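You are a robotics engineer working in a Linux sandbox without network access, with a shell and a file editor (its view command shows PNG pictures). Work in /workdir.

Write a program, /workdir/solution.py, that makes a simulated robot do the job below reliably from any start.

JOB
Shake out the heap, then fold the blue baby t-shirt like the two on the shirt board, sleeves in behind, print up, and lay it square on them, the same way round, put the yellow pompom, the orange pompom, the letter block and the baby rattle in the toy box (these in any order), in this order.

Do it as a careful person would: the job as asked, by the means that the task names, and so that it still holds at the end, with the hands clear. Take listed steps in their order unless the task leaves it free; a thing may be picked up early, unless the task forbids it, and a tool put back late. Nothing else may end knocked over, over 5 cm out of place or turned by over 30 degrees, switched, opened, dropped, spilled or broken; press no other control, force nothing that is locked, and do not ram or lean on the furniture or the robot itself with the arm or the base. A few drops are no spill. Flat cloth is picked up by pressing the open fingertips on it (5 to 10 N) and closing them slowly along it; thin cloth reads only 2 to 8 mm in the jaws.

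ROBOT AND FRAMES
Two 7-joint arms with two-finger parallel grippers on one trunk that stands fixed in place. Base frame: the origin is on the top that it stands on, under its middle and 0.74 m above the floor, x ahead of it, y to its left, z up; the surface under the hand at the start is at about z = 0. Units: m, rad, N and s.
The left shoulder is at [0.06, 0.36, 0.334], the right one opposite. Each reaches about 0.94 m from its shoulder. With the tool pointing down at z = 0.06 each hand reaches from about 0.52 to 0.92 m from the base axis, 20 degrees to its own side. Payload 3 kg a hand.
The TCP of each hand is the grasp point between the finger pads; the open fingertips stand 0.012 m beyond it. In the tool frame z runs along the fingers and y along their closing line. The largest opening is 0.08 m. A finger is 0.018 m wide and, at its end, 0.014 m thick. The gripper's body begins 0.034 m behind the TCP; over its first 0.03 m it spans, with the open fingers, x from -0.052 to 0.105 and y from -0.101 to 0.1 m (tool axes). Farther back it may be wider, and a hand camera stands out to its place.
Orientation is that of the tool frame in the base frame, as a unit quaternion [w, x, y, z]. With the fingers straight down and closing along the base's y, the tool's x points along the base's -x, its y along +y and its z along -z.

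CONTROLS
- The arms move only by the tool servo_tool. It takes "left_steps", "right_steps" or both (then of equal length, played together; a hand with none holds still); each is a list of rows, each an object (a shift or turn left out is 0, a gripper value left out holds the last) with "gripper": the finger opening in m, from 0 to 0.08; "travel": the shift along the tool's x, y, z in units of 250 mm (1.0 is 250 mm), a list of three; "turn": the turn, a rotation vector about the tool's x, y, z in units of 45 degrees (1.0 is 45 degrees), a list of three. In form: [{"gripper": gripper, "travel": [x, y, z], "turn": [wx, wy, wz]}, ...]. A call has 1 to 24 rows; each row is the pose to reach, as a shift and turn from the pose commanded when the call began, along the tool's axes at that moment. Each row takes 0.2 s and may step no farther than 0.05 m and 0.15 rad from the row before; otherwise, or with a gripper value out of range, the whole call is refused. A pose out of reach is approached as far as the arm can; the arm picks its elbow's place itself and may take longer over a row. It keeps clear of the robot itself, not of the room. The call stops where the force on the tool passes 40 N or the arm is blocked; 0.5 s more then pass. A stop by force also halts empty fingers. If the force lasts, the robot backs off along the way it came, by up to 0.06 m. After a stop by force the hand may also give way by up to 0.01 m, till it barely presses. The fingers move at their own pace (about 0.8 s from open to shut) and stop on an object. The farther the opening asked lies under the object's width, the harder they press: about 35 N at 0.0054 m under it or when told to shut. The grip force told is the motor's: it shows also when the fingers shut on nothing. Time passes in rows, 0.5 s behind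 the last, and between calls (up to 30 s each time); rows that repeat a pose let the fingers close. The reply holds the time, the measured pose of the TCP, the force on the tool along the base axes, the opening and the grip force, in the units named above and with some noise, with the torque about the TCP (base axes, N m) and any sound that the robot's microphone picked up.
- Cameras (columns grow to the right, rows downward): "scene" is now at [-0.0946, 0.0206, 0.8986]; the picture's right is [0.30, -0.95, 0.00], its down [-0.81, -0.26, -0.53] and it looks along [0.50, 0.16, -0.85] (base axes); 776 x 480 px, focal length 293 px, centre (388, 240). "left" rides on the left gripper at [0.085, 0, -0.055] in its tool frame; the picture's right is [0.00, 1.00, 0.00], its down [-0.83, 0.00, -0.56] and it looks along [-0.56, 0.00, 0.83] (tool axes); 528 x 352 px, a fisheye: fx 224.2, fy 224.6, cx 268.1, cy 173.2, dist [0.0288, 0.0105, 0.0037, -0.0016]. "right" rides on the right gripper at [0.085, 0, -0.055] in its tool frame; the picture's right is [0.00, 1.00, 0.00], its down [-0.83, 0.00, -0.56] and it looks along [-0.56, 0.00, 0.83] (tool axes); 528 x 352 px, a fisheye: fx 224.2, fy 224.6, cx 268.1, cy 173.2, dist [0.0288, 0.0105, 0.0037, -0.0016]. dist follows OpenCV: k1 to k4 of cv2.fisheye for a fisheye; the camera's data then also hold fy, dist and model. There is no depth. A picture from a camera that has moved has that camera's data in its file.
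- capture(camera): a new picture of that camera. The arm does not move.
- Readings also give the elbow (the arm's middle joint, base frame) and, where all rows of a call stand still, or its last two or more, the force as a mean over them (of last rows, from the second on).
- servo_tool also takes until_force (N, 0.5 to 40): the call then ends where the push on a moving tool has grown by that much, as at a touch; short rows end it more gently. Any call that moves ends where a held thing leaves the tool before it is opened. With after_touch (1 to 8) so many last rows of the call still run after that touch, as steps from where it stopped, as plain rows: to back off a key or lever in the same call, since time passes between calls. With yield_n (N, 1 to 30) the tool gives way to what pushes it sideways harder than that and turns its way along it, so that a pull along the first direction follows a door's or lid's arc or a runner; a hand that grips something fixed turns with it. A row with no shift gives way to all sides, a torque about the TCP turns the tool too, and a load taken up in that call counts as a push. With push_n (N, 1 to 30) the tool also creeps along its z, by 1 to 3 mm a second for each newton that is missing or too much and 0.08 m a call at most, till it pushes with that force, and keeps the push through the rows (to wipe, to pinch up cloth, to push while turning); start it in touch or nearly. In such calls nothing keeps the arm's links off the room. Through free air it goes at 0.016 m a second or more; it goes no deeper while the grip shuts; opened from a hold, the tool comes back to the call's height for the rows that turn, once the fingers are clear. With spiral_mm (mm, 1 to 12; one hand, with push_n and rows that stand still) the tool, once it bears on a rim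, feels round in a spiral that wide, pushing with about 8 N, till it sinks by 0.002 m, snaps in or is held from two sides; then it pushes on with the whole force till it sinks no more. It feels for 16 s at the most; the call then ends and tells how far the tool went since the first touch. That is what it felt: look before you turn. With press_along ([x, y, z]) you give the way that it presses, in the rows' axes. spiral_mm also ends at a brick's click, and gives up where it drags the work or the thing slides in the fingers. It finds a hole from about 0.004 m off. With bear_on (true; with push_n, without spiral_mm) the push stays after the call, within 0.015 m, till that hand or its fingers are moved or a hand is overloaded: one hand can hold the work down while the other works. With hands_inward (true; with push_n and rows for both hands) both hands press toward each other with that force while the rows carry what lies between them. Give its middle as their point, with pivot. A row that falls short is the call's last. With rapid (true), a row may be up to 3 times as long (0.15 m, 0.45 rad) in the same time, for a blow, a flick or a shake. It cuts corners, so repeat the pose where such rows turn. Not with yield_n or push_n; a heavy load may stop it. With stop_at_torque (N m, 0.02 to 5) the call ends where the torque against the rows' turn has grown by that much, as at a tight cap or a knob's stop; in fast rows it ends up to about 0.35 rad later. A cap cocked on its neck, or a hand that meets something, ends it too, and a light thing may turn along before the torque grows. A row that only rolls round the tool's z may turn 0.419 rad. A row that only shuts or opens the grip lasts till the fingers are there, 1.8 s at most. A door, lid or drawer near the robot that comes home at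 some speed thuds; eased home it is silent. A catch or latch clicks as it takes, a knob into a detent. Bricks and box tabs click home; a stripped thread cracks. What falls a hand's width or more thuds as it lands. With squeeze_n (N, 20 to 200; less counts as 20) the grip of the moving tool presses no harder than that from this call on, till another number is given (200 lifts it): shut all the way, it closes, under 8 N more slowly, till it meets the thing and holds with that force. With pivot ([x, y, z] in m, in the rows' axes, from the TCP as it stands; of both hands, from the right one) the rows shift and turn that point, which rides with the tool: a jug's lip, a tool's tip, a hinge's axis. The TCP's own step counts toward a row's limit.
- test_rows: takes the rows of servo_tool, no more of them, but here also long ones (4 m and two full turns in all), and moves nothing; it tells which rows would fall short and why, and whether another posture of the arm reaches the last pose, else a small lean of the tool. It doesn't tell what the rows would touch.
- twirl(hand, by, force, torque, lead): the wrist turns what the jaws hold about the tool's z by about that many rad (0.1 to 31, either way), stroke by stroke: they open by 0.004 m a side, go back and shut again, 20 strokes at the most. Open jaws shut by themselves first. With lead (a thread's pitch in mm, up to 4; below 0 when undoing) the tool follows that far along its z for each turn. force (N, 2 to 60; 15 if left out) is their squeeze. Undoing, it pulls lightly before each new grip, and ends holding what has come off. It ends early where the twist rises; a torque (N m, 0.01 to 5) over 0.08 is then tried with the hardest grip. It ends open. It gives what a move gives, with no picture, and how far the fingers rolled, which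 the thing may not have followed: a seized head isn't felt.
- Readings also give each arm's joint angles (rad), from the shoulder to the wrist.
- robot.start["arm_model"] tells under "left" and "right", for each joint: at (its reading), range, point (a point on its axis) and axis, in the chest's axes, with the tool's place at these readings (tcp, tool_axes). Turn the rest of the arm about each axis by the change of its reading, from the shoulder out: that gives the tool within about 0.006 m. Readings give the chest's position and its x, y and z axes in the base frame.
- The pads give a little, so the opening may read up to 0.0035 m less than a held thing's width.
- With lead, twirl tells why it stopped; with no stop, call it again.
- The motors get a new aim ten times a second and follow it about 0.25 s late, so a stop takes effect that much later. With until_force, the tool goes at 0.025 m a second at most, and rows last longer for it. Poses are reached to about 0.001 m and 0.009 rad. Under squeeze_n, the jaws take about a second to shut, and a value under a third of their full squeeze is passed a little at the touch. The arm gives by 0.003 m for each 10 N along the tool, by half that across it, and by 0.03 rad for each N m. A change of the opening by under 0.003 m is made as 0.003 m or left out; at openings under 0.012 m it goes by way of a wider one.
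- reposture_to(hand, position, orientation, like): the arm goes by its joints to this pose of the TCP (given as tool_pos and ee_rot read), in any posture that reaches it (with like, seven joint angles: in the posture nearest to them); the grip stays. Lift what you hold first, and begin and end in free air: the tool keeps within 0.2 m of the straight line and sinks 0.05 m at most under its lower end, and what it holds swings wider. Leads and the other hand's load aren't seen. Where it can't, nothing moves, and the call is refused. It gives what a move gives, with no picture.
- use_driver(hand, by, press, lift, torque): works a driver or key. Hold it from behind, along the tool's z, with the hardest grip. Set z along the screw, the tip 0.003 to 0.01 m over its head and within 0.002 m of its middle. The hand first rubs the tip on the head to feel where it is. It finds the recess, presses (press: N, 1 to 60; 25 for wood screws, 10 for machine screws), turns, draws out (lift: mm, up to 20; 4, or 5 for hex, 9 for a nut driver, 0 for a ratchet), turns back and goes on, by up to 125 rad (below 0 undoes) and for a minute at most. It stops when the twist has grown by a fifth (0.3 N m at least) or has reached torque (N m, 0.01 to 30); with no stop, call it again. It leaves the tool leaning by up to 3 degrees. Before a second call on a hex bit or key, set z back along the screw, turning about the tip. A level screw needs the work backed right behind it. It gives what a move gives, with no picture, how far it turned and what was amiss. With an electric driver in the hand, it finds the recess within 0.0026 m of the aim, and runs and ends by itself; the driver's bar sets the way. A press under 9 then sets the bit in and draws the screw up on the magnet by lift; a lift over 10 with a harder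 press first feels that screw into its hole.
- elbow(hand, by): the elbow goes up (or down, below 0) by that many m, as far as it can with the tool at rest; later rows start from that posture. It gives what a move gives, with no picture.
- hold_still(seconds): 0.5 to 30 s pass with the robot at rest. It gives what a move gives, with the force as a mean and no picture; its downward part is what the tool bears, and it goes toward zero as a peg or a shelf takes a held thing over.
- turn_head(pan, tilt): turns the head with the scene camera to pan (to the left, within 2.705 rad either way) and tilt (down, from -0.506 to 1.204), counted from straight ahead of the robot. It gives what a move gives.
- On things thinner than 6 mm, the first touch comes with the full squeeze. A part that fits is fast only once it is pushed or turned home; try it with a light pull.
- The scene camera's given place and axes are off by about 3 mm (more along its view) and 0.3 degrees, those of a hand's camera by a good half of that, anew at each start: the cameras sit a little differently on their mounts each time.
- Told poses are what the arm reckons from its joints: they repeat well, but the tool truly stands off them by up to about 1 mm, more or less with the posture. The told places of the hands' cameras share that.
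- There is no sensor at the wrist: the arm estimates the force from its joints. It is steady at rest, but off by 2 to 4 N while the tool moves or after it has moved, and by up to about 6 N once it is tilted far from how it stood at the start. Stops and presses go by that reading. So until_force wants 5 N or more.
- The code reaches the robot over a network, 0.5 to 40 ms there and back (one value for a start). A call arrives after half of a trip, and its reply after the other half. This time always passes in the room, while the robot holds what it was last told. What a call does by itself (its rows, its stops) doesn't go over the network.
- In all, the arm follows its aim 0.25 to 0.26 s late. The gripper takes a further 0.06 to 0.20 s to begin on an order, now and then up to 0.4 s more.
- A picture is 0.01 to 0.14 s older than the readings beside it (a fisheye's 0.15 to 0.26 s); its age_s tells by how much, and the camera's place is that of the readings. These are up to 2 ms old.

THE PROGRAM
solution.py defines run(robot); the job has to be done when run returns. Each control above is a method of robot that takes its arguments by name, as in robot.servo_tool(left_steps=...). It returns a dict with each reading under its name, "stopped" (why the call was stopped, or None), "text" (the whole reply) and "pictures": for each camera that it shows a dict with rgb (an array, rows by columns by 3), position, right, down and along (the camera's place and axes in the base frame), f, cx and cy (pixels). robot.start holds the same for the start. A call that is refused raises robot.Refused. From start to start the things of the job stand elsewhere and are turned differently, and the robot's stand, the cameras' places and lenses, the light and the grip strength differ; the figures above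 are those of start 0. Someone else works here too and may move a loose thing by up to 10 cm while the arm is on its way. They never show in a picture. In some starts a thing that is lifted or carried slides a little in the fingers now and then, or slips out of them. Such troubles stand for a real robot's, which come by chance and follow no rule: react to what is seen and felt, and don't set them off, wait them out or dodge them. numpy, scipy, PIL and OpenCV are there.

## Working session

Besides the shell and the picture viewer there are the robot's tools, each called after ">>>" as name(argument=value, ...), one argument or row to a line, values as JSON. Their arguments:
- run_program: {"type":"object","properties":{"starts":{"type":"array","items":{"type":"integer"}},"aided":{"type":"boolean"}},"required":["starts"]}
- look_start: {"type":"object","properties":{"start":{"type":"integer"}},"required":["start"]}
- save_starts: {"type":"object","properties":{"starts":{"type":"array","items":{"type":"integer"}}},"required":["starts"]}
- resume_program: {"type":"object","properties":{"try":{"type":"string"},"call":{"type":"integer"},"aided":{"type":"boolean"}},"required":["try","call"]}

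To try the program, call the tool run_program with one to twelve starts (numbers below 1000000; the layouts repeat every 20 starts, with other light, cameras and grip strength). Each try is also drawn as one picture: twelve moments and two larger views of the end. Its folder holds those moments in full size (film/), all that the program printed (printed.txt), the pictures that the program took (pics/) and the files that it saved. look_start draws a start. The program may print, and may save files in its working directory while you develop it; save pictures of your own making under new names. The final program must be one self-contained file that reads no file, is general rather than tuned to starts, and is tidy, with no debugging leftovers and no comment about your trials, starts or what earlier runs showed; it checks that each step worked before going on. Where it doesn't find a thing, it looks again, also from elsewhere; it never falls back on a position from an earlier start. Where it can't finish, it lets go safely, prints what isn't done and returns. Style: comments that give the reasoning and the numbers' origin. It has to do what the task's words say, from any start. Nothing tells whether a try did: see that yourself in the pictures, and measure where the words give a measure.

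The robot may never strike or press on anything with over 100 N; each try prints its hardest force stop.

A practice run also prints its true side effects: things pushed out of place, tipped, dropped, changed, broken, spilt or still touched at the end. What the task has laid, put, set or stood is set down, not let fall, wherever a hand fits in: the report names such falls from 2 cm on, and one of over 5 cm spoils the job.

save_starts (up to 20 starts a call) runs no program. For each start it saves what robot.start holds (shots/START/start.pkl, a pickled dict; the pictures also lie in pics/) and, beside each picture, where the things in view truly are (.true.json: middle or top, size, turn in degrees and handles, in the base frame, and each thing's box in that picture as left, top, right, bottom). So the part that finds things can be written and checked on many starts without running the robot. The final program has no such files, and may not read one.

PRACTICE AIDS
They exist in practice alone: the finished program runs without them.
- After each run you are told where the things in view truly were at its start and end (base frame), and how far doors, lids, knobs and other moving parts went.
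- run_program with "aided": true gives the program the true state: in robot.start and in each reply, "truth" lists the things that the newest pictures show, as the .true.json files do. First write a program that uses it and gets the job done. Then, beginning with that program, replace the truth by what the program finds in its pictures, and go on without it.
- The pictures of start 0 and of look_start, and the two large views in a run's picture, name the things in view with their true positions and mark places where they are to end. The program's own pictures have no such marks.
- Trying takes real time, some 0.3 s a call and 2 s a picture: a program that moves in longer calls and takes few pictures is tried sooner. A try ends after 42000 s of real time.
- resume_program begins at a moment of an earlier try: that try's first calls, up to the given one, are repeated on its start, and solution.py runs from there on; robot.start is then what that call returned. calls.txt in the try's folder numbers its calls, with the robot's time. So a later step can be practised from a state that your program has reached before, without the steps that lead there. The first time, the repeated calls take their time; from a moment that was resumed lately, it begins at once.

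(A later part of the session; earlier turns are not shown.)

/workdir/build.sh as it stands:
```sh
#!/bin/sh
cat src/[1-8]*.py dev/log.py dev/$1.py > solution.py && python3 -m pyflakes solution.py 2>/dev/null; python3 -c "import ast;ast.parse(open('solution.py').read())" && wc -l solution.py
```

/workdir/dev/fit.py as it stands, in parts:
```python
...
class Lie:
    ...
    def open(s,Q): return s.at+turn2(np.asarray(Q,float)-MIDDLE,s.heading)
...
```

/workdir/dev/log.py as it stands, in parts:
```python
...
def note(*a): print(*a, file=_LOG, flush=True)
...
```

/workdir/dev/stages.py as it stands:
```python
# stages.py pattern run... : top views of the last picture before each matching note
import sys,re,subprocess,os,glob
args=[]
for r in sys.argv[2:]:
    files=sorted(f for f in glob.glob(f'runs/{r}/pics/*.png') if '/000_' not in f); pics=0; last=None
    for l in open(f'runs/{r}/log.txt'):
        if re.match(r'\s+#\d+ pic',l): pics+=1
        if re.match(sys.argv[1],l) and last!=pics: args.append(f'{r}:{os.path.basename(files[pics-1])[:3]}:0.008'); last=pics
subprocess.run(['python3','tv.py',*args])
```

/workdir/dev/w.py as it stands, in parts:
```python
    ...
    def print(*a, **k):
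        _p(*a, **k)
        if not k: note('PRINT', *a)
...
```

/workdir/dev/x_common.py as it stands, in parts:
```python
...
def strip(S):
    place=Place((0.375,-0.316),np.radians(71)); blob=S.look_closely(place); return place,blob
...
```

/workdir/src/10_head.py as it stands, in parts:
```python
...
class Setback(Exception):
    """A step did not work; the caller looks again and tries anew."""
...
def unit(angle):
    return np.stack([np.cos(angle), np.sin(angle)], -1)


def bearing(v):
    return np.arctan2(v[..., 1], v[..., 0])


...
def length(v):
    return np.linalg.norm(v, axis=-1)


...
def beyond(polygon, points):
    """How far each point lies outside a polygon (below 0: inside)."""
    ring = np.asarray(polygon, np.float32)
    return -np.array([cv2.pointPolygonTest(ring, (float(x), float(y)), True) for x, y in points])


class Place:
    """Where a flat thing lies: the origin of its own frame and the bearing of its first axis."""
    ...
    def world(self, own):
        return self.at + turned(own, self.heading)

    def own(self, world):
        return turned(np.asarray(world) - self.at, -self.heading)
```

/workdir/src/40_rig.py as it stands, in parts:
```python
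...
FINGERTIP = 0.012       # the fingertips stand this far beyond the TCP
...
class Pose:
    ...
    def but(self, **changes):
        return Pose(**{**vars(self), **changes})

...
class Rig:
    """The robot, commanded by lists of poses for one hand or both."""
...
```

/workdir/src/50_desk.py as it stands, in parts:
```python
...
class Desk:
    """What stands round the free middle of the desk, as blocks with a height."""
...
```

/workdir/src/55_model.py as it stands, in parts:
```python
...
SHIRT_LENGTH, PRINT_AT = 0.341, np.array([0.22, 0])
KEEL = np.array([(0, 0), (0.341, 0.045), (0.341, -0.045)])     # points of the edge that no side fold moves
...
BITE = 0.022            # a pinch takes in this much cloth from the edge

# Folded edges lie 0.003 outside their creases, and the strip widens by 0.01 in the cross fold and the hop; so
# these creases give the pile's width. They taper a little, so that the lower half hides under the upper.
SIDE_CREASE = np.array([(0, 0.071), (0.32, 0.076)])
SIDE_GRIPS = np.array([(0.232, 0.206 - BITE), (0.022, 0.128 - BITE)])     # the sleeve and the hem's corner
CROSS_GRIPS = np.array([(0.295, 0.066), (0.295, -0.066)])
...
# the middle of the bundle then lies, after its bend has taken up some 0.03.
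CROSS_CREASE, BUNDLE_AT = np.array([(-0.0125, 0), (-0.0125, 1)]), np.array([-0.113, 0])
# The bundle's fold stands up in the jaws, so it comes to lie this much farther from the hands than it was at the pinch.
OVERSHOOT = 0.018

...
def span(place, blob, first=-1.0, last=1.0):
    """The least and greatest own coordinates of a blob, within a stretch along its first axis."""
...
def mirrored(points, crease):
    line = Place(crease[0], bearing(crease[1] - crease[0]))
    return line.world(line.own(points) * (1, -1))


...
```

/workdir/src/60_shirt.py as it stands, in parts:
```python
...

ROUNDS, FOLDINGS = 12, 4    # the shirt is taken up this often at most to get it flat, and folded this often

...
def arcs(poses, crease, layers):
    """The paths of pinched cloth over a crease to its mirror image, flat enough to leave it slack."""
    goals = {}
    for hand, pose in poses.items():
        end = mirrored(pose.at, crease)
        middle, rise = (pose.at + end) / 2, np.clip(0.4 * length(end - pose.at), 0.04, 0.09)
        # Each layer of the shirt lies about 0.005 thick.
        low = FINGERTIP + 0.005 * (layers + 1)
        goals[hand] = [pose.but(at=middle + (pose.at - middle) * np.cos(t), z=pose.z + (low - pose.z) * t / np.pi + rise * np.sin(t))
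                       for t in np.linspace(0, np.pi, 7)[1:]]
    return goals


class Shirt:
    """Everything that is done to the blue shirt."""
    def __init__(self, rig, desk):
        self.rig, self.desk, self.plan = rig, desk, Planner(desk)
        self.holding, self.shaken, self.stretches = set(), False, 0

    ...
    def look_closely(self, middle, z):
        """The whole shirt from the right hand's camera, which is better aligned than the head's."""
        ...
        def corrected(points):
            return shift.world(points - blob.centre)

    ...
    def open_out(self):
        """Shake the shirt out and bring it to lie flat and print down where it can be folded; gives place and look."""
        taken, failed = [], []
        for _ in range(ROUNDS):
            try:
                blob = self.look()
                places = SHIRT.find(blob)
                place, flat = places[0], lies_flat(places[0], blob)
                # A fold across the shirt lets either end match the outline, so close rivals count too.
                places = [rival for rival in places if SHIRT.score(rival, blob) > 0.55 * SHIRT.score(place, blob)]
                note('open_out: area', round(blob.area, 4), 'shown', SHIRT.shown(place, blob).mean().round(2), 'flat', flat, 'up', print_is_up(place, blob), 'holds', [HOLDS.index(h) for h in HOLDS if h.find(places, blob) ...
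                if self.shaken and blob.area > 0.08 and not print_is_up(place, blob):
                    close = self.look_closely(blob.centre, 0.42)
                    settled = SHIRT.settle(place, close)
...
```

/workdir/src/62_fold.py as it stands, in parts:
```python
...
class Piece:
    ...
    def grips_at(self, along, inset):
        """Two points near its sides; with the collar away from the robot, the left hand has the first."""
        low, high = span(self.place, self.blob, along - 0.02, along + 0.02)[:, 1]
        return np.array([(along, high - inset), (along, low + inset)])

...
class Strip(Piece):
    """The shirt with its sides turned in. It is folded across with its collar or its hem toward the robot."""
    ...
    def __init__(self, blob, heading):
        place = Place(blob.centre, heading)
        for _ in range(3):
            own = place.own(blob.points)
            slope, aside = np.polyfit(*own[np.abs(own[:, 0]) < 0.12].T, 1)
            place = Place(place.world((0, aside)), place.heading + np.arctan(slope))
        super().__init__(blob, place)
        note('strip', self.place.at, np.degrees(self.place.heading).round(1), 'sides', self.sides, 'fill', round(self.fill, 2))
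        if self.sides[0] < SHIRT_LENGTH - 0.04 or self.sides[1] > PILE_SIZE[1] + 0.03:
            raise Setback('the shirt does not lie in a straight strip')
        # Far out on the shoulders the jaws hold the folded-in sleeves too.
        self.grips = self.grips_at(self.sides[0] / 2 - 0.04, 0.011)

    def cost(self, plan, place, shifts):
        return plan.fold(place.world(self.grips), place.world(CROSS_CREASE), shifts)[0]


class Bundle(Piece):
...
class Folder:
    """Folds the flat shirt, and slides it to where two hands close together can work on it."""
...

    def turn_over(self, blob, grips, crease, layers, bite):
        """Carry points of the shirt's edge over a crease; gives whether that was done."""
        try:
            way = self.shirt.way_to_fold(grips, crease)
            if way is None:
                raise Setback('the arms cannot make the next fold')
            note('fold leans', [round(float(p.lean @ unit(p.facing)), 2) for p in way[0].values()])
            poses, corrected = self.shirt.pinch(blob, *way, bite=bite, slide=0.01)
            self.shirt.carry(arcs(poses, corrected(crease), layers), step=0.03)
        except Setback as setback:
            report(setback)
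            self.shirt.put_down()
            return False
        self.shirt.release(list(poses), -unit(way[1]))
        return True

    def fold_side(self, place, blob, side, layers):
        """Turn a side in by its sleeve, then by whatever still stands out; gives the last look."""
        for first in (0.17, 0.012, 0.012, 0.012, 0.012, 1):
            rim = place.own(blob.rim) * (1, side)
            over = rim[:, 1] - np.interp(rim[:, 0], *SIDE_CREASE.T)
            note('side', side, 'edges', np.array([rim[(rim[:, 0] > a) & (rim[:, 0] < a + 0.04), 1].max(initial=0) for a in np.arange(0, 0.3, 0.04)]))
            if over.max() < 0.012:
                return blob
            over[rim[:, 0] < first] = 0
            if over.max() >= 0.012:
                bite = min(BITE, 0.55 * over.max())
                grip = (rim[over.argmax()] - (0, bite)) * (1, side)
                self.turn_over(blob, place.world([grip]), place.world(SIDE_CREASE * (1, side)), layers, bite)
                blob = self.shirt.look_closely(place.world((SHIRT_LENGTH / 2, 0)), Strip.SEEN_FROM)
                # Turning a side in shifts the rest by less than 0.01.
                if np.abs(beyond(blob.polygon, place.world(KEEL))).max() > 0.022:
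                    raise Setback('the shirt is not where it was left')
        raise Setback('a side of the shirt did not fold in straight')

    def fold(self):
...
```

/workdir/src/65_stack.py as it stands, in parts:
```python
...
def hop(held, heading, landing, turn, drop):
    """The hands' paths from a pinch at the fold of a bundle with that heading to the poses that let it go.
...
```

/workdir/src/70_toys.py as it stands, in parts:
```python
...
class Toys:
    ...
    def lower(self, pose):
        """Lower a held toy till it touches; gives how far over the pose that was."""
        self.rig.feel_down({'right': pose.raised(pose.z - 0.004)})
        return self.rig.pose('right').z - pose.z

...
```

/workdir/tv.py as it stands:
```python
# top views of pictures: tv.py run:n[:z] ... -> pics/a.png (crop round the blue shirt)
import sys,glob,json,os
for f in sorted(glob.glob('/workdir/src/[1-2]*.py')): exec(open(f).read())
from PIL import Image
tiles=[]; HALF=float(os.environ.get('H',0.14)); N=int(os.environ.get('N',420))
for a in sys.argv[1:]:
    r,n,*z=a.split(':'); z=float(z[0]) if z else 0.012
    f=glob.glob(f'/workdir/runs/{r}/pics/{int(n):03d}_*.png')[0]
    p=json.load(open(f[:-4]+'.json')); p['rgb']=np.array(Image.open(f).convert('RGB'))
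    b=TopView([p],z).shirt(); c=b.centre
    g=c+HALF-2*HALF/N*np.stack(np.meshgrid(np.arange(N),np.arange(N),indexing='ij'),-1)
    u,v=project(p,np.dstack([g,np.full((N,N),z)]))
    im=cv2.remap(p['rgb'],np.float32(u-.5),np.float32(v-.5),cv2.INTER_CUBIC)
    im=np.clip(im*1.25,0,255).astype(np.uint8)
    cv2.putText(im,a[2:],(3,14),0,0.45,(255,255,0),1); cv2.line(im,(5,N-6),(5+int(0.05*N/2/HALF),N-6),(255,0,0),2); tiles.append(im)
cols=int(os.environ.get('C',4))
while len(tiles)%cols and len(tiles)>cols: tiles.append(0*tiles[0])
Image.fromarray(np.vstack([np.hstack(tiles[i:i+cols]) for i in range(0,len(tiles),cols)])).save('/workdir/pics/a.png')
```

```bash
cd /workdir; cat dev/r35.py | head -30; sed -n '/^close: flat True/,/^side -1/p' runs/038_start8/log.txt | grep -v truth | cut -c1-200 | head -50; grep -n -B1 -A3 'capture' runs/038_start8/calls.txt | sed -n '1,5p'; sed -n '100,135p' runs/038_start8/calls.txt | cut -c1-120; cat t_plan.py | head -30
```

```text
import re,sys
for s in sys.argv[2:]:
    print('==',s); out=''
    for l in open(f'runs/{sys.argv[1]}_start{s}/log.txt'):
        if l.startswith('TEST'): print(out); out=' '.join(l.split()[1:]).ljust(16)
        elif l.startswith('hop to'): out+=' |'+re.search(r'leans (\[.*?\])',l)[1].replace(' ','').replace('0.','.')
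        elif 'RESULT' in l:
            if 'setback' in l: out+=' |X '+l.split('setback')[1].strip()[4:40]
            else:
                d=eval(l[l.index('{'):l.index('}')+1]); out+=f" m{d['miss']*1000:.0f} s{d['stops']:.0f} e{d['elbow']:.2f} t{l.split()[-1]}"
        elif l.startswith(('FAILED','SETBACK')): out+=l[:200]
    print(out)
close: flat True area 0.0869 [ 0.439 -0.167] 214.8 costs [0.003, 0.0, 0.0, 0.0]
   #104 [1612s t=163.0] 12 l:[0.38,0.36,0.3] Fz-1 w40.4 e0.61 r:[0.42,-0.52,0.3] Fz1 w40.5 e0.66  
side 1 edges [0.129 0.127 0.123 0.123 0.156 0.153 0.134 0.113]
fold leans [0.0]
   #110 [1620s t=166.1] 8 r:[0.503,-0.312,0.139] Fz-0 w40.5 e0.64  
   #111 pic right
   #112 [1625s t=167.3] 3 r:[0.504,-0.306,0.045] Fz-0 w40.5 e0.60  
   #113 [1647s t=169.4] 4 until_force r:[0.505,-0.307,0.016] Fz4 w40.5 e0.58 stopped in row 4 (right hand): the force on the tool changed by as much as was asked; the commanded pose now l 
   #114 [1677s t=171.4] 7 push_n r:[0.493,-0.291,0.016] Fz8 w4.3 e0.59  
   #115 [1686s t=172.1] 1 r:[0.493,-0.291,0.017] Fz4 w4.4 e0.59  
   #116 [1712s t=174.0] 7 r:[0.422,-0.197,0.027] Fz0 w4.3 e0.60  
   #117 [1725s t=175.0] 1 r:[0.422,-0.198,0.027] Fz0 w18.3 e0.60  
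   #118 [1744s t=177.1] 7 r:[0.404,-0.173,0.118] Fz0 w40.3 e0.65  
   #119 [1749s t=179.4] 9 r:[0.485,-0.145,0.42] Fz0 w40.3 e0.65  
   #120 pic right
side 1 edges [0.12  0.119 0.104 0.085 0.074 0.074 0.077 0.078]
fold leans [0.0]
   #122 [1756s t=181.9] 9 r:[0.615,-0.19,0.14] Fz1 w40.3 e0.60  
   #123 pic right
   #124 [1759s t=183.1] 3 r:[0.615,-0.186,0.045] Fz0 w40.3 e0.55  
   #125 [1775s t=185.3] 4 until_force r:[0.616,-0.185,0.014] Fz2 w40.2 e0.53 stopped in row 4 (right hand): the force on the tool changed by as much as was asked; the commanded pose now l 
   #126 [1801s t=187.2] 7 push_n r:[0.604,-0.169,0.014] Fz7 w4.5 e0.53  
   #127 [1808s t=188.0] 1 r:[0.603,-0.169,0.014] Fz4 w4.6 e0.53  
   #128 [1832s t=189.7] 6 r:[0.575,-0.128,0.026] Fz0 w4.5 e0.55  
   #129 [1844s t=190.6] 1 r:[0.575,-0.129,0.026] Fz-0 w18.5 e0.55  
   #130 [1864s t=193.3] 7 r:[0.558,-0.103,0.116] Fz-1 w40.5 e0.60  
   #131 [1870s t=195.8] 9 r:[0.484,-0.144,0.42] Fz-1 w40.5 e0.65  
   #132 pic right
side 1 edges [0.072 0.073 0.07  0.074 0.074 0.074 0.076 0.078]
side -1 edges [0.124 0.125 0.127 0.13  0.182 0.207 0.208 0.167]
3-3 5.1 s servo_tool
4:4 5.1 s capture
5-5 7.5 s servo_tool
6:6 7.6 s capture
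7-7 7.7 s test_rows
100 156.6 s capture
101 159.9 s servo_tool
102 159.9 s capture
103 160.1 s test_rows
104 163.0 s servo_tool
105 163.1 s test_rows
106 163.1 s test_rows
107 163.1 s test_rows
108 163.2 s test_rows
109 163.2 s test_rows
110 166.1 s servo_tool
111 166.1 s capture
112 167.3 s servo_tool
113 169.4 s servo_tool
114 171.4 s servo_tool
115 172.1 s servo_tool
116 174.0 s servo_tool
117 175.0 s servo_tool
118 177.1 s servo_tool
119 179.4 s servo_tool
120 179.4 s capture
121 179.5 s test_rows
122 181.9 s servo_tool
123 181.9 s capture
124 183.1 s servo_tool
125 185.3 s servo_tool
126 187.2 s servo_tool
127 188.0 s servo_tool
128 189.7 s servo_tool
129 190.6 s servo_tool
130 193.3 s servo_tool
131 195.8 s servo_tool
132 195.8 s capture
133 195.9 s test_rows
134 198.7 s servo_tool
135 198.7 s capture
import os,glob,sys,time,json; os.chdir('/tmp')
for f in sorted(glob.glob('/workdir/src/[1-7]*.py')): exec(open(f).read())
sys.path.insert(0,'/workdir'); import common as C
note=print
PT={0:(0.449,-0.544,3),2:(0.387,-0.342,5),3:(0.483,-0.539,11),5:(0.427,-0.523,-4),7:(0.488,-0.461,37),8:(0.452,-0.326,31),9:(0.444,-0.567,31),10:(0.378,-0.373,-26),11:(0.419,-0.535,29),12:(0.428,-0.46,13),14:(0.396,-0.519,-15),17:(0.444,-0.431,-13),18:(0.349,-0.473,-37),1:(0.467,-0.449,-9),4:(0.475,-0.41,1),6:(0.43,-0.55,12),13:(0.44,-0.40,-24),15:(0.43,-0.45,-22),16:(0.335,-0.425,-25),19:(0.435,-0.5,35)}
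def desk(s):
    T=json.load(open(f'/workdir/shots/{s}/pics/000_scene.true.json'))['things']
    tb=[t for t in T if t['name']=='toy box' and 'centre' in t][0]
    return Desk(Place(tb['centre'][:2],np.radians(tb['yaw']+90)),Place(PT[s][:2],np.radians(PT[s][2])),[t for t in T if t['name']=='sewing tub'][0]['centre'][1]-0.139)
if __name__=='__main__':
  fmt=lambda c,p:f'{np.sqrt(c)*1000:2.0f} {p.world((0.17,0))[0]:.2f},{p.world((0.17,0))[1]:5.2f} {np.degrees(p.heading):3.0f}'
  for s in map(int,sys.argv[1:]):
    d=desk(s); P=Planner(d); out=f'{s:2d} lane {d.lane:.2f}'; t=time.time()
    far=min(d.wall-0.11,0.65); poses={'left':Pose((far-0.41,d.lane+0.12),0.36,-np.pi/2),'right':Pose((far-0.03,d.lane+0.12),0.36,0)}
    hold=Hold((0.235,0.19),(0.235,-0.19)); c,p,_,_=P.landings(hold,hold.grips,poses,(0,1))[0]; out+=' stretch '+fmt(c,p)
    for flip in (0,1):
        o=[(c+l[0],l[1],crossing(l[2])) for c,poses,grips in P.takings(p,HEM) for l in P.landings(HEM,grips,poses,[flip])[:1]]
        c,q,x=min(o,key=lambda o:o[0]); out+=f' | {fmt(c,q)} x{np.degrees(x):4.0f} fold {np.sqrt(P.folding(q))*1000:2.0f} re {np.sqrt(min(t[0] for t in P.takings(q,HEM)))*1000:2.0f}'
    print(out,round(time.time()-t,1),flush=True)
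```

```bash
cd /workdir; python3 - <<'E'
import json
T=json.load(open('/workdir/shots/8/pics/000_scene.true.json'))['things']
for t in T:
    if t['name'] in ('toy box','sewing tub') or 'shirt' in t['name']: print({k:v for k,v in t.items() if k!='box'})
E
cat > dev/s.py <<'E'
import traceback
SWAY,EXTRA,TAPER=0.03,0.015,(0.060,0.078)
BOXP,TUB,PILEP,AT=((0,0),0),0,((0.459,-0.548),4),((0.439,-0.167),214.8)
exec(open('/workdir/dev/s_par.py').read())
SIDE_CREASE=np.array([(0,TAPER[0]),(0.32,TAPER[1])])
def arcs(poses, crease, layers):
    goals = {}
    for hand, pose in poses.items():
        end = mirrored(pose.at, crease)
        middle, rise = (pose.at + end) / 2, 0.5 * length(end - pose.at) + EXTRA
        low = FINGERTIP + 0.005 * (layers + 1)
        sway=SWAY*unit(bearing(crease[1]-crease[0]))
        goals[hand] = [pose.but(at=middle + (pose.at - middle) * np.cos(t)+sway*np.sin(t), z=pose.z + (low - pose.z) * t / np.pi + rise * np.sin(t))
                       for t in np.linspace(0, np.pi, 9)[1:]]
    return goals
def run(robot):
  try:
    rig=Rig(robot); desk=Desk(Place(BOXP[0],np.radians(BOXP[1])),Place(PILEP[0],np.radians(PILEP[1])),TUB)
    shirt=Shirt(rig,desk); F=Folder(shirt)
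    place=Place(AT[0],np.radians(AT[1])); place=Place(place.world((-0.17,0)),place.heading)
    blob=shirt.look_closely(place.world((0.17,0)),0.42)
    def edges(side):
        rim=place.own(blob.rim)*(1,side); note('side',side,'edges',np.array([rim[(rim[:,0]>a)&(rim[:,0]<a+0.04),1].max(initial=0) for a in np.arange(0,0.3,0.04)]),'keel',beyond(blob.polygon,place.world(KEEL))); return rim
    for layers,side in enumerate((1,-1),2):
        rim=edges(side); over=rim[:,1]-np.interp(rim[:,0],*SIDE_CREASE.T); over[rim[:,0]<0.17]=0
        grip=(rim[over.argmax()]-(0,BITE))*(1,side); note('grip',grip)
        F.turn_over(blob,place.world([grip]),place.world(SIDE_CREASE*(1,side)),layers,BITE)
        blob=shirt.look_closely(place.world((0.17,0)),0.42); edges(side)
  except Exception: note('FAILED',traceback.format_exc()[-900:])
E
```

```text
{'name': 'blue baby t-shirt', 'centre': [0.446, 0.015, 0.03], 'corners': [[0.39, 0.089, 0.002], [0.407, -0.061, 0.028], [0.473, -0.053, 0.016], [0.492, 0.103, 0.01]], 'top_z': 0.097, 'own_corners': [[0.431, 0.043, 0.001], [0.494, 0.068, 0.002], [0.523, 0.049, 0.001], [0.384, -0.038, 0.001]], 'lies_open': 0.22, 'neck': [0.482, 0.027, 0.034]}
{'name': 'toy box', 'top': [0.471, 0.235, 0.01], 'size': [0.174, 0.144], 'yaw': -93.0}
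{'name': 'toy box', 'centre': [0.471, 0.235, 0.031], 'size': [0.18, 0.15, 0.05], 'yaw': -93.0, 'tilt': 0, 'foot_top_z': [0.006, 0.056]}
{'name': 'sewing tub', 'centre': [0.68, 0.274, 0.035], 'size': [0.27, 0.2, 0.07], 'yaw': -89.0, 'tilt': 0, 'foot_top_z': [0.0, 0.07]}
```

```bash
cd /workdir; cat > dev/s_par.py <<'E'
SWAY,EXTRA,TAPER=0.03,0.02,(0.060,0.078)
BOXP,TUB,PILEP,AT=((0.471,0.235),-3),0.135,((0.459,-0.548),4),((0.439,-0.167),214.8)
E
./build.sh s
```

```text
2020 solution.py
```

>>> resume_program(
  try="038_start8",
  call=104,
  aided=true,
)

```text
start 8: the program ran to its end; ended at 202 s after 26 calls; force stops 0; side effects: pile board was pushed out of place; picture: runs/039_start8/film.png
truly, at the start (base frame, m): blue baby t-shirt middle [0.446, 0.015, 0.03], its own corners (two of the hem, then the upper outer ends) [[0.431, 0.043, 0.001], [0.494, 0.068, 0.002], [0.523, 0.049, 0.001], [0.384, -0.038, 0.001]], the middle of its top edge [0.482, 0.027, 0.034], 22% lying open; pompom middle [0.237, 0.314, 0.028], turned 110.0 degrees; toy box top [0.471, 0.235, 0.01], turned -93.0 degrees; pompom middle [0.244, 0.201, 0.028], turned -93.0 degrees; letter block middle [0.339, 0.304, 0.024], turned -85.0 degrees; baby rattle middle [0.334, 0.2, 0.021], turned -99.0 degrees; toy box middle [0.471, 0.235, 0.031], turned -93.0 degrees; toy board middle [0.381, 0.239, 0.003], turned -93.0 degrees; sewing tub middle [0.68, 0.274, 0.035], turned -89.0 degrees; light switch rocker middle [0.785, 0.5, 0.453], turned to 7.0 degrees (shut -7.0, open 7.0)
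truly, at the end (base frame, m): blue baby t-shirt middle [0.417, -0.176, 0.011], its own corners (two of the hem, then the upper outer ends) [[0.449, -0.002, 0.006], [0.592, -0.179, 0.01], [0.408, -0.219, 0.022], [0.389, -0.272, 0.022]], the middle of its top edge [0.302, -0.248, 0.002], 49% lying open; pompom middle [0.237, 0.314, 0.028], turned 110.0 degrees; toy box top [0.471, 0.235, 0.01], turned -93.0 degrees; pompom middle [0.244, 0.201, 0.028], turned -93.0 degrees; letter block middle [0.339, 0.304, 0.024], turned -85.0 degrees; baby rattle middle [0.334, 0.2, 0.021], turned -99.0 degrees; toy box middle [0.471, 0.235, 0.031], turned -93.0 degrees; toy board middle [0.381, 0.239, 0.003], turned -93.0 degrees; sewing tub middle [0.68, 0.274, 0.035], turned -89.0 degrees
truly, parts that move: light switch rocker turns from -7 (shut) to 7 (open) degrees: 7 at the start, 7 to 7 on the way, 7 at the end
```

```bash
cd /workdir; cat > dev/sres.py <<'E'
import sys,re,json,glob,subprocess
args=[]
for r in sys.argv[1:]:
    last=None
    for l in open(f'/workdir/runs/{r}/log.txt'):
        if 'truth' in l: last=json.loads(l.split('truth')[1])
        elif re.match('side|grip|FAILED|SETBACK|strip|bundle|over',l): print(r,l.strip()[:150],'top',last and last['top_z'])
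E
python3 dev/sres.py 039_start8; ls runs/039_start8/pics/*.png; H=0.2 N=400 C=4 python3 dev/stages.py 'side' 039_start8
```

```text
039_start8 side 1 edges [0.13  0.128 0.124 0.123 0.157 0.155 0.135 0.113] keel [0.001 0.012 0.006] top 0.025
039_start8 grip [0.199 0.135] top 0.025
039_start8 side 1 edges [0.059 0.129 0.128 0.105 0.075 0.057 0.06  0.062] keel [0.018 0.01  0.006] top 0.03
039_start8 side -1 edges [0.117 0.121 0.126 0.13  0.181 0.206 0.208 0.162] keel [0.018 0.01  0.006] top 0.03
039_start8 grip [ 0.241 -0.186] top 0.03
039_start8 side -1 edges [0.    0.132 0.129 0.097 0.08  0.064 0.07  0.075] keel [0.044 0.012 0.01 ] top 0.042
runs/039_start8/pics/131_right.png
runs/039_start8/pics/135_right.png
runs/039_start8/pics/145_right.png
runs/039_start8/pics/148_right.png
runs/039_start8/pics/159_right.png
```

View /workdir/pics/a.png

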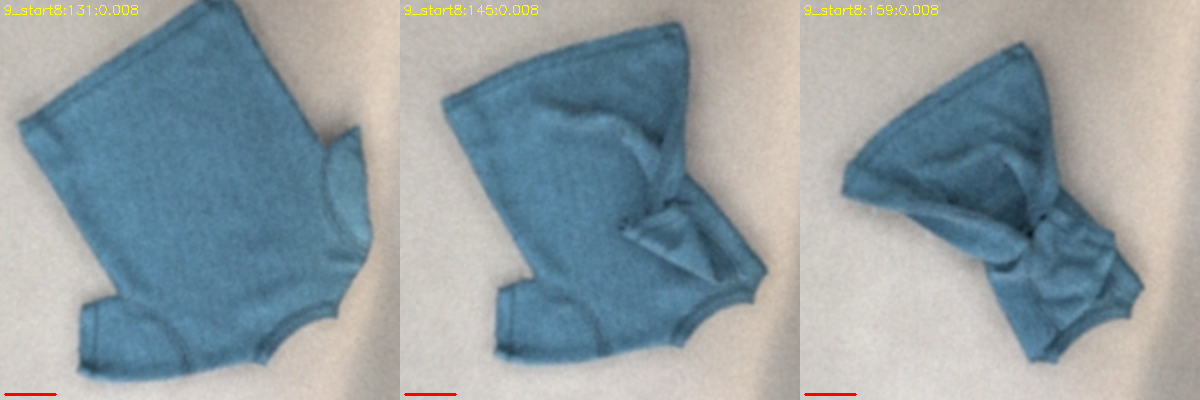

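```bash
cd /workdir; sed -i '1s/.*/SWAY,EXTRA,TAPER=-0.05,-0.005,(0.072,0.076)/' dev/s_par.py
```

```text
(no output)
```

>>> resume_program(
  try="038_start8",
  call=104,
  aided=true,
)

```text
start 8: the program ran to its end; ended at 202 s after 26 calls; force stops 0; side effects: pile board was pushed out of place; picture: runs/040_start8/film.png
truly, at the start (base frame, m): blue baby t-shirt middle [0.446, 0.015, 0.03], its own corners (two of the hem, then the upper outer ends) [[0.431, 0.043, 0.001], [0.494, 0.068, 0.002], [0.523, 0.049, 0.001], [0.384, -0.038, 0.001]], the middle of its top edge [0.482, 0.027, 0.034], 22% lying open; pompom middle [0.237, 0.314, 0.028], turned 110.0 degrees; toy box top [0.471, 0.235, 0.01], turned -93.0 degrees; pompom middle [0.244, 0.201, 0.028], turned -93.0 degrees; letter block middle [0.339, 0.304, 0.024], turned -85.0 degrees; baby rattle middle [0.334, 0.2, 0.021], turned -99.0 degrees; toy box middle [0.471, 0.235, 0.031], turned -93.0 degrees; toy board middle [0.381, 0.239, 0.003], turned -93.0 degrees; sewing tub middle [0.68, 0.274, 0.035], turned -89.0 degrees; light switch rocker middle [0.785, 0.5, 0.453], turned to 7.0 degrees (shut -7.0, open 7.0)
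truly, at the end (base frame, m): blue baby t-shirt middle [0.448, -0.173, 0.01], its own corners (two of the hem, then the upper outer ends) [[0.555, -0.02, 0.016], [0.607, -0.11, 0.013], [0.449, -0.233, 0.033], [0.4, -0.259, 0.029]], the middle of its top edge [0.314, -0.252, 0.002], 52% lying open; pompom middle [0.237, 0.314, 0.028], turned 110.0 degrees; toy box top [0.471, 0.235, 0.01], turned -93.0 degrees; pompom middle [0.244, 0.201, 0.028], turned -93.0 degrees; letter block middle [0.339, 0.304, 0.024], turned -85.0 degrees; baby rattle middle [0.334, 0.2, 0.021], turned -99.0 degrees; toy box middle [0.471, 0.235, 0.031], turned -93.0 degrees; toy board middle [0.381, 0.239, 0.003], turned -93.0 degrees; sewing tub middle [0.68, 0.274, 0.035], turned -89.0 degrees
truly, parts that move: light switch rocker turns from -7 (shut) to 7 (open) degrees: 7 at the start, 7 to 7 on the way, 7 at the end
```

```bash
cd /workdir; python3 dev/sres.py 040_start8;  H=0.2 N=400 C=4 python3 dev/stages.py 'side' 040_start8
```

```text
040_start8 side 1 edges [0.129 0.127 0.124 0.123 0.158 0.155 0.135 0.111] keel [0.    0.012 0.008] top 0.025
040_start8 grip [0.199 0.136] top 0.025
040_start8 side 1 edges [0.083 0.081 0.078 0.074 0.069 0.078 0.089 0.077] keel [0.001 0.024 0.009] top 0.039
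040_start8 side -1 edges [0.124 0.126 0.127 0.13  0.179 0.206 0.207 0.164] keel [0.001 0.024 0.009] top 0.039
040_start8 grip [ 0.243 -0.185] top 0.039
040_start8 side -1 edges [0.081 0.079 0.073 0.067 0.065 0.063 0.059 0.052] keel [0.    0.021 0.019] top 0.041
```

View /workdir/pics/a.png

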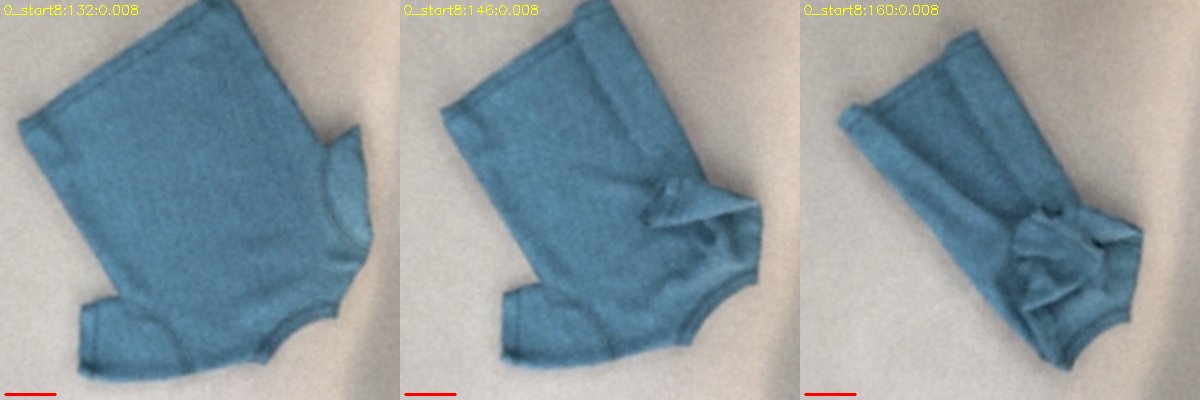

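```bash
cd /workdir; sed -i '1s/.*/SWAY,EXTRA,TAPER=-0.022,-0.015,(0.072,0.076)/' dev/s_par.py
```

```text
(no output)
```

>>> resume_program(
  try="038_start8",
  call=104,
  aided=true,
)

```text
start 8: the program ran to its end; ended at 201 s after 26 calls; force stops 0; side effects: pile board was pushed out of place; picture: runs/041_start8/film.png
truly, at the start (base frame, m): blue baby t-shirt middle [0.446, 0.015, 0.03], its own corners (two of the hem, then the upper outer ends) [[0.431, 0.043, 0.001], [0.494, 0.068, 0.002], [0.523, 0.049, 0.001], [0.384, -0.038, 0.001]], the middle of its top edge [0.482, 0.027, 0.034], 22% lying open; pompom middle [0.237, 0.314, 0.028], turned 110.0 degrees; toy box top [0.471, 0.235, 0.01], turned -93.0 degrees; pompom middle [0.244, 0.201, 0.028], turned -93.0 degrees; letter block middle [0.339, 0.304, 0.024], turned -85.0 degrees; baby rattle middle [0.334, 0.2, 0.021], turned -99.0 degrees; toy box middle [0.471, 0.235, 0.031], turned -93.0 degrees; toy board middle [0.381, 0.239, 0.003], turned -93.0 degrees; sewing tub middle [0.68, 0.274, 0.035], turned -89.0 degrees; light switch rocker middle [0.785, 0.5, 0.453], turned to 7.0 degrees (shut -7.0, open 7.0)
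truly, at the end (base frame, m): blue baby t-shirt middle [0.445, -0.176, 0.008], its own corners (two of the hem, then the upper outer ends) [[0.558, -0.029, 0.013], [0.602, -0.105, 0.012], [0.462, -0.25, 0.026], [0.408, -0.257, 0.025]], the middle of its top edge [0.307, -0.25, 0.002], 56% lying open; pompom middle [0.237, 0.314, 0.028], turned 110.0 degrees; toy box top [0.471, 0.235, 0.01], turned -93.0 degrees; pompom middle [0.244, 0.201, 0.028], turned -93.0 degrees; letter block middle [0.339, 0.304, 0.024], turned -85.0 degrees; baby rattle middle [0.334, 0.2, 0.021], turned -99.0 degrees; toy box middle [0.471, 0.235, 0.031], turned -93.0 degrees; toy board middle [0.381, 0.239, 0.003], turned -93.0 degrees; sewing tub middle [0.68, 0.274, 0.035], turned -89.0 degrees
truly, parts that move: light switch rocker turns from -7 (shut) to 7 (open) degrees: 7 at the start, 7 to 7 on the way, 7 at the end
```

```bash
cd /workdir; python3 dev/sres.py 041_start8;  H=0.2 N=400 C=4 python3 dev/stages.py 'side' 041_start8
```

```text
041_start8 side 1 edges [0.13  0.128 0.124 0.123 0.157 0.155 0.136 0.112] keel [0.001 0.012 0.006] top 0.025
041_start8 grip [0.197 0.135] top 0.025
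041_start8 side 1 edges [0.079 0.079 0.078 0.076 0.075 0.077 0.088 0.088] keel [0.002 0.013 0.008] top 0.039
041_start8 side -1 edges [0.124 0.125 0.127 0.13  0.181 0.207 0.206 0.16 ] keel [0.002 0.013 0.008] top 0.039
041_start8 grip [ 0.237 -0.185] top 0.039
041_start8 side -1 edges [0.077 0.074 0.072 0.069 0.069 0.069 0.07  0.069] keel [0.002 0.013 0.009] top 0.03
```

View /workdir/pics/a.png

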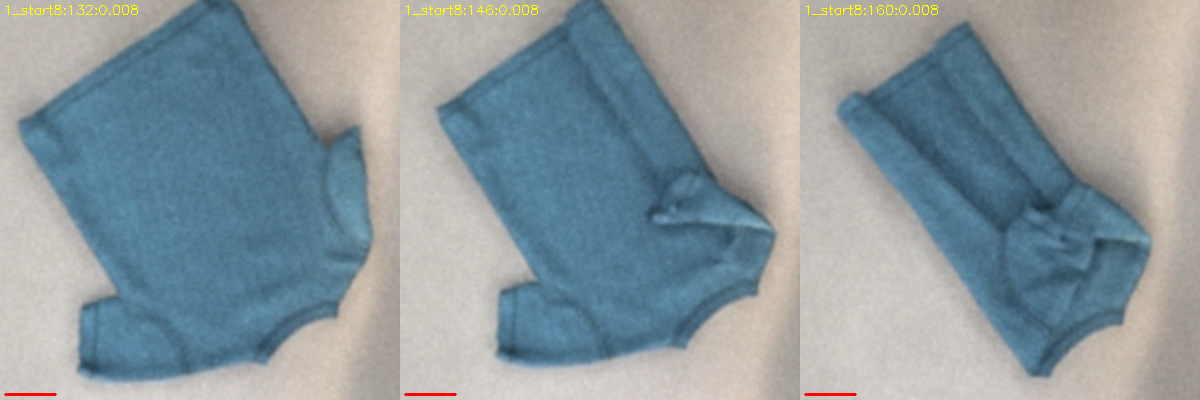

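```bash
cd /workdir; sed -i '1s/.*/SWAY,EXTRA,TAPER=-0.024,-0.015,(0.063,0.078)/' dev/s_par.py; sed -i 's/grip=(rim\[over.argmax()\]/over-=0.45*abs(rim[:,0]-0.235); grip=(rim[over.argmax()]/' dev/s.py; ./build.sh s
```

```text
2020 solution.py
```

>>> resume_program(
  try="038_start8",
  call=104,
  aided=true,
)

```text
start 8: the program ran to its end; ended at 201 s after 26 calls; force stops 0; side effects: pile board was pushed out of place; picture: runs/042_start8/film.png
truly, at the start (base frame, m): blue baby t-shirt middle [0.446, 0.015, 0.03], its own corners (two of the hem, then the upper outer ends) [[0.431, 0.043, 0.001], [0.494, 0.068, 0.002], [0.523, 0.049, 0.001], [0.384, -0.038, 0.001]], the middle of its top edge [0.482, 0.027, 0.034], 22% lying open; pompom middle [0.237, 0.314, 0.028], turned 110.0 degrees; toy box top [0.471, 0.235, 0.01], turned -93.0 degrees; pompom middle [0.244, 0.201, 0.028], turned -93.0 degrees; letter block middle [0.339, 0.304, 0.024], turned -85.0 degrees; baby rattle middle [0.334, 0.2, 0.021], turned -99.0 degrees; toy box middle [0.471, 0.235, 0.031], turned -93.0 degrees; toy board middle [0.381, 0.239, 0.003], turned -93.0 degrees; sewing tub middle [0.68, 0.274, 0.035], turned -89.0 degrees; light switch rocker middle [0.785, 0.5, 0.453], turned to 7.0 degrees (shut -7.0, open 7.0)
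truly, at the end (base frame, m): blue baby t-shirt middle [0.442, -0.174, 0.009], its own corners (two of the hem, then the upper outer ends) [[0.561, -0.046, 0.009], [0.598, -0.094, 0.008], [0.445, -0.226, 0.026], [0.392, -0.265, 0.028]], the middle of its top edge [0.307, -0.251, 0.002], 48% lying open; pompom middle [0.237, 0.314, 0.028], turned 110.0 degrees; toy box top [0.471, 0.235, 0.01], turned -93.0 degrees; pompom middle [0.244, 0.201, 0.028], turned -93.0 degrees; letter block middle [0.339, 0.304, 0.024], turned -85.0 degrees; baby rattle middle [0.334, 0.2, 0.021], turned -99.0 degrees; toy box middle [0.471, 0.235, 0.031], turned -93.0 degrees; toy board middle [0.381, 0.239, 0.003], turned -93.0 degrees; sewing tub middle [0.68, 0.274, 0.035], turned -89.0 degrees
truly, parts that move: light switch rocker turns from -7 (shut) to 7 (open) degrees: 7 at the start, 7 to 7 on the way, 7 at the end
```

```bash
cd /workdir; python3 dev/sres.py 042_start8;  H=0.2 N=400 C=4 python3 dev/stages.py 'side' 042_start8
```

```text
042_start8 side 1 edges [0.13  0.128 0.124 0.123 0.157 0.155 0.136 0.112] keel [0.001 0.012 0.006] top 0.025
042_start8 grip [0.202 0.133] top 0.025
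042_start8 side 1 edges [0.072 0.07  0.068 0.067 0.065 0.061 0.075 0.076] keel [0.002 0.014 0.008] top 0.045
042_start8 side -1 edges [0.124 0.126 0.128 0.129 0.179 0.208 0.207 0.164] keel [0.002 0.014 0.008] top 0.045
042_start8 grip [ 0.238 -0.186] top 0.045
042_start8 side -1 edges [0.063 0.062 0.06  0.062 0.063 0.064 0.066 0.065] keel [0.002 0.013 0.009] top 0.04
```

View /workdir/pics/a.png

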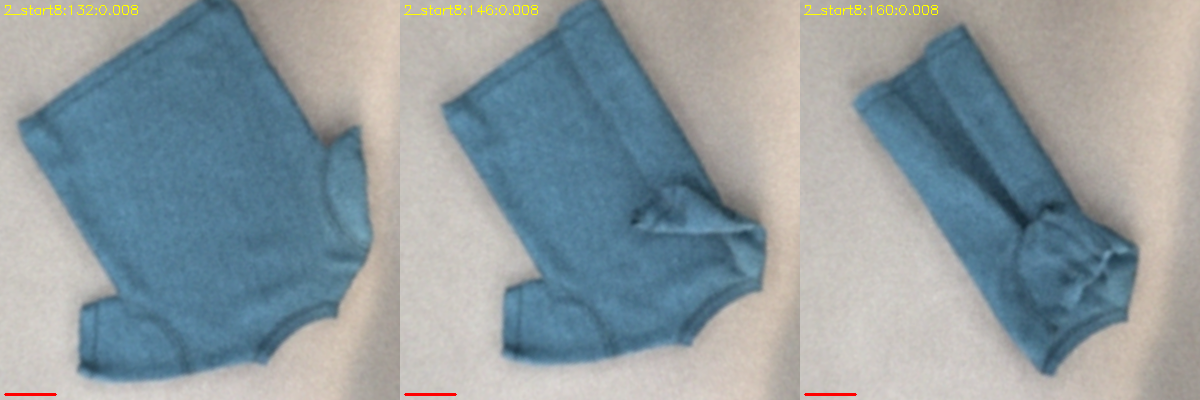

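```bash
cd /workdir; python3 - <<'E'
def sub(p,a,b):
    s=open(p).read(); assert s.count(a)==1,(p,a,s.count(a)); open(p,'w').write(s.replace(a,b))
m='src/55_model.py'
sub(m,"""# Folded edges lie 0.003 outside their creases, and the strip widens by 0.01 in the cross fold and the hop; so
# these creases give the pile's width. They taper a little, so that the lower half hides under the upper.
SIDE_CREASE = np.array([(0, 0.071), (0.32, 0.076)])
""","""# A side is turned in so that its edge lies here, since the strip widens by 0.015 in the cross fold and the hop.
# The bend takes up cloth, most under the sleeve, so the crease that the hand goes over lies farther out there.
SIDE_EDGE, SIDE_CREASE = 0.074, np.array([(0, 0.069), (0.32, 0.086)])
SWAY = 0.022            # a sleeve swings this far toward the hem, or the taut side seam would drag the hem along
""")
sub(m,"np.array([(-0.0125, 0), (-0.0125, 1)]), np.array([-0.113, 0])","np.array([(-0.02, 0), (-0.02, 1)]), np.array([-0.124, 0])")
sub(m,"OVERSHOOT = 0.018","OVERSHOOT = 0.009")
s='src/60_shirt.py'
sub(s,"ROUNDS, FOLDINGS = 12, 4    # the shirt is taken up this often at most to get it flat, and folded this often",
"ROUNDS, FOLDINGS = 22, 4    # in all, the shirt is taken up this often at most to get it flat, and folded this often")
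sub(s,'''def arcs(poses, crease, layers):
    """The paths of pinched cloth over a crease to its mirror image, flat enough to leave it slack."""
    goals = {}
''','''def arcs(poses, crease, layers, sway=0.0):
    """The paths of pinched cloth over a crease to its mirror image, flat enough to leave it slack.

    On the way they swing by `sway` toward the crease's first point.
    """
    goals, swing = {}, sway * unit(bearing(crease[0] - crease[1]))
''')
sub(s,"""np.clip(0.4 * length(end - pose.at), 0.04, 0.09)""","""np.clip(0.42 * length(end - pose.at), 0.04, 0.09)""")
sub(s,"""        goals[hand] = [pose.but(at=middle + (pose.at - middle) * np.cos(t), z=pose.z + (low - pose.z) * t / np.pi + rise * np.sin(t))
                       for t in np.linspace(0, np.pi, 7)[1:]]""","""        goals[hand] = [pose.but(at=middle + (pose.at - middle) * np.cos(t) + swing * np.sin(t),
                                z=pose.z + (low - pose.z) * t / np.pi + rise * np.sin(t)) for t in np.linspace(0, np.pi, 9)[1:]]""")
sub(s,"self.holding, self.shaken, self.stretches = set(), False, 0","self.holding, self.shaken, self.stretches, self.rounds = set(), False, 0, 0")
sub(s,"""        for _ in range(ROUNDS):
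            try:
""","""        while self.rounds < ROUNDS:
            self.rounds += 1
            try:
""")
f='src/62_fold.py'
sub(f,"def turn_over(self, blob, grips, crease, layers, bite):","def turn_over(self, blob, grips, crease, layers, bite, sway=0.0):")
sub(f,"arcs(poses, corrected(crease), layers), step","arcs(poses, corrected(crease), layers, sway), step")
sub(f,'''        for first in (0.17, 0.012, 0.012, 0.012, 0.012, 1):
            rim = place.own(blob.rim) * (1, side)
            over = rim[:, 1] - np.interp(rim[:, 0], *SIDE_CREASE.T)
            note('side', side, 'edges', np.array([rim[(rim[:, 0] > a) & (rim[:, 0] < a + 0.04), 1].max(initial=0) for a in np.arange(0, 0.3, 0.04)]))
            if over.max() < 0.012:
                return blob
            over[rim[:, 0] < first] = 0
            if over.max() >= 0.012:
                bite = min(BITE, 0.55 * over.max())
                grip = (rim[over.argmax()] - (0, bite)) * (1, side)
                self.turn_over(blob, place.world([grip]), place.world(SIDE_CREASE * (1, side)), layers, bite)
                blob = self.shirt.look_closely(place.world((SHIRT_LENGTH / 2, 0)), Strip.SEEN_FROM)
                # Turning a side in shifts the rest by less than 0.01.
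                if np.abs(beyond(blob.polygon, place.world(KEEL))).max() > 0.022:
                    raise Setback('the shirt is not where it was left')
        raise Setback('a side of the shirt did not fold in straight')
''','''        for pinches in itertools.count():
            rim = place.own(blob.rim) * (1, side)
            note('side', side, 'edges', np.array([rim[(rim[:, 0] > a) & (rim[:, 0] < a + 0.04), 1].max(initial=0) for a in np.arange(0, 0.3, 0.04)]))
            along, out = rim[rim[:, 0] > 0.012].T
            if out.max() < SIDE_EDGE + 0.016:
                return blob
            if pinches == 4:
                raise Setback('a side of the shirt did not fold in straight')
            # While the sleeve still stands out beyond the side seam, it is taken near the middle of its cuff.
            sleeve = out[along > 0.17].max() > 0.135
            k = (out - sleeve * 0.45 * np.abs(along - SIDE_GRIPS[0, 0])).argmax()
            bite = min(BITE, 0.55 * (out[k] - SIDE_EDGE))
            crease = SIDE_CREASE if sleeve else np.array([(0, SIDE_EDGE), (1, SIDE_EDGE)])
            self.turn_over(blob, place.world([(along[k], side * (out[k] - bite))]), place.world(crease * (1, side)), layers, bite, sleeve * SWAY)
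            blob = self.shirt.look_closely(place.world((SHIRT_LENGTH / 2, 0)), Strip.SEEN_FROM)
            # Turning a side in shifts the rest by less than 0.01, and the collar may have been curled by as much.
            if np.abs(beyond(blob.polygon, place.world(KEEL))).max() > 0.025:
                raise Setback('the shirt is not where it was left')
''')
sub(f,"""        self.grips = self.grips_at(self.sides[0] / 2 - 0.04, 0.011)
""","""        self.grips = self.grips_at(self.sides[0] / 2 - 0.04, 0.011)
        # Its upper half becomes the top of the bundle and has to cover the lower.
        note('upper', np.diff(span(self.place, blob, 0.02, 0.1)[:, 1]))
        if np.diff(span(self.place, blob, 0.02, 0.1)[:, 1]) < 2 * SIDE_EDGE - 0.024:
            raise Setback('the sides of the shirt are turned in too far')
""")
E
cat > dev/w.py <<'E'
import traceback
_run = run
def run(robot):
    global ROUNDS, FOLDINGS, print
    ROUNDS, FOLDINGS = 10, 2
    _p = print
    def print(*a, **k):
        _p(*a, **k)
        if not k: note('PRINT', *a)
    try: _run(robot); note('END')
    except Exception as e: note('FAILED', traceback.format_exc()[-900:])
E
./build.sh w; sed -n 1,40p dev/t_mock.py
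```

```text
2013 solution.py
exec(open('/workdir/mock.py').read())
import time
YEL=(230,200,50)
for st in map(int,sys.argv[1:]):
    M=Mock(st); g=Rig(M); d=desk(st); B=Board(g,d); d.place_pile(B.aside()); S=Shirt(g,d); F=Folder(S); K=Stacker(F,B); print('== start',st,'lane',d.lane,'wall',d.wall)
    P=Place((0.3,d.lane-0.22),np.radians(25))
    M.poly=[(P.world(SHIRT.polygon),BLUE)]
    if st==0: 
        blob=S.look_closely(P.world((0.17,0)),0.42); attempt('side',lambda:F.fold_side(P,blob,1,2))
    def show(place,kind):
        M.poly=[(place.world(rectangle(0.332,0.154)),BLUE)] if kind is Strip else [(place.world(BUNDLE.polygon),BLUE),(place.world(rectangle(0.05,0.05)-(0.03,0)),YEL)]
    real=F.slide
    def slide(piece,goal):
        p=real(piece,goal); show(p,type(piece)); return p
    F.slide=slide
    Q=Place(P.world((0.17,0)),P.heading); show(Q,Strip); t=time.time()
    s=attempt('bring',lambda:F.bring(F.look_at(Strip,Q),0.015**2)); print(time.time()-t)
    attempt('cross',lambda:F.turn_over(s.blob,s.place.world(s.grips),s.place.world(CROSS_CREASE),4,0.028))
    Q=Place(s.place.world(BUNDLE_AT),s.place.heading+np.pi); show(Q,Bundle); M.z=0.008
    b=attempt('bring',lambda:F.bring(F.look_at(Bundle,Q),0.02**2))
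    d.place_pile(K.dock(b)); attempt('hop',lambda:K.carry_over(b))
```

```bash
cd /workdir; timeout 500 python3 dev/t_mock.py 0 2>&1 | tail -25 | cut -c1-200
```

```text
side 1 edges [0.128 0.129 0.13  0.131 0.189 0.208 0.212 0.157]
fold leans [0.0]
side 1 edges [0.128 0.129 0.13  0.131 0.189 0.208 0.212 0.157]
setback side a side of the shirt did not fold in straight
strip [ 0.454 -0.26 ] 25.0 sides [0.329 0.154] fill 1.01
upper [0.154]
bring costs [0.015 0.013]
OK bring 0.9 s
0.3232429027557373
fold leans [-0.32, -0.24]
OK cross 15.4 s
bundle [ 0.344 -0.312] 205.1 sides [0.175 0.166] fill 0.98 duck [-0.028  0.   ] 655 grips [ 0.065 -0.065]
bring costs [1.039 0.024]
slide cloth to [ 0.402 -0.218] 285.0 goal [ 0.45  -0.142] -10.0
bundle [ 0.402 -0.216] 285.3 sides [0.175 0.166] fill 0.98 duck [-0.029  0.   ] 653 grips [ 0.065 -0.065]
bring costs [0.102 0.019]
slide cloth to [ 0.45  -0.142] 350.0 goal [ 0.45  -0.142] -10.0
bundle [ 0.448 -0.142] 349.9 sides [0.175 0.165] fill 0.98 duck [-0.028 -0.   ] 651 grips [ 0.065 -0.065]
bring costs [0.018 0.018]
OK bring 30.1 s
dock cost 0.016
hop to [ 0.47 -0.4 ] 10.0 leans [0.32, 0.24, 0.32, 0.24] costs [0.013 0.013]
slid [-0. -0.]
slid [-0. -0.]
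OK hop 26.9 s
```

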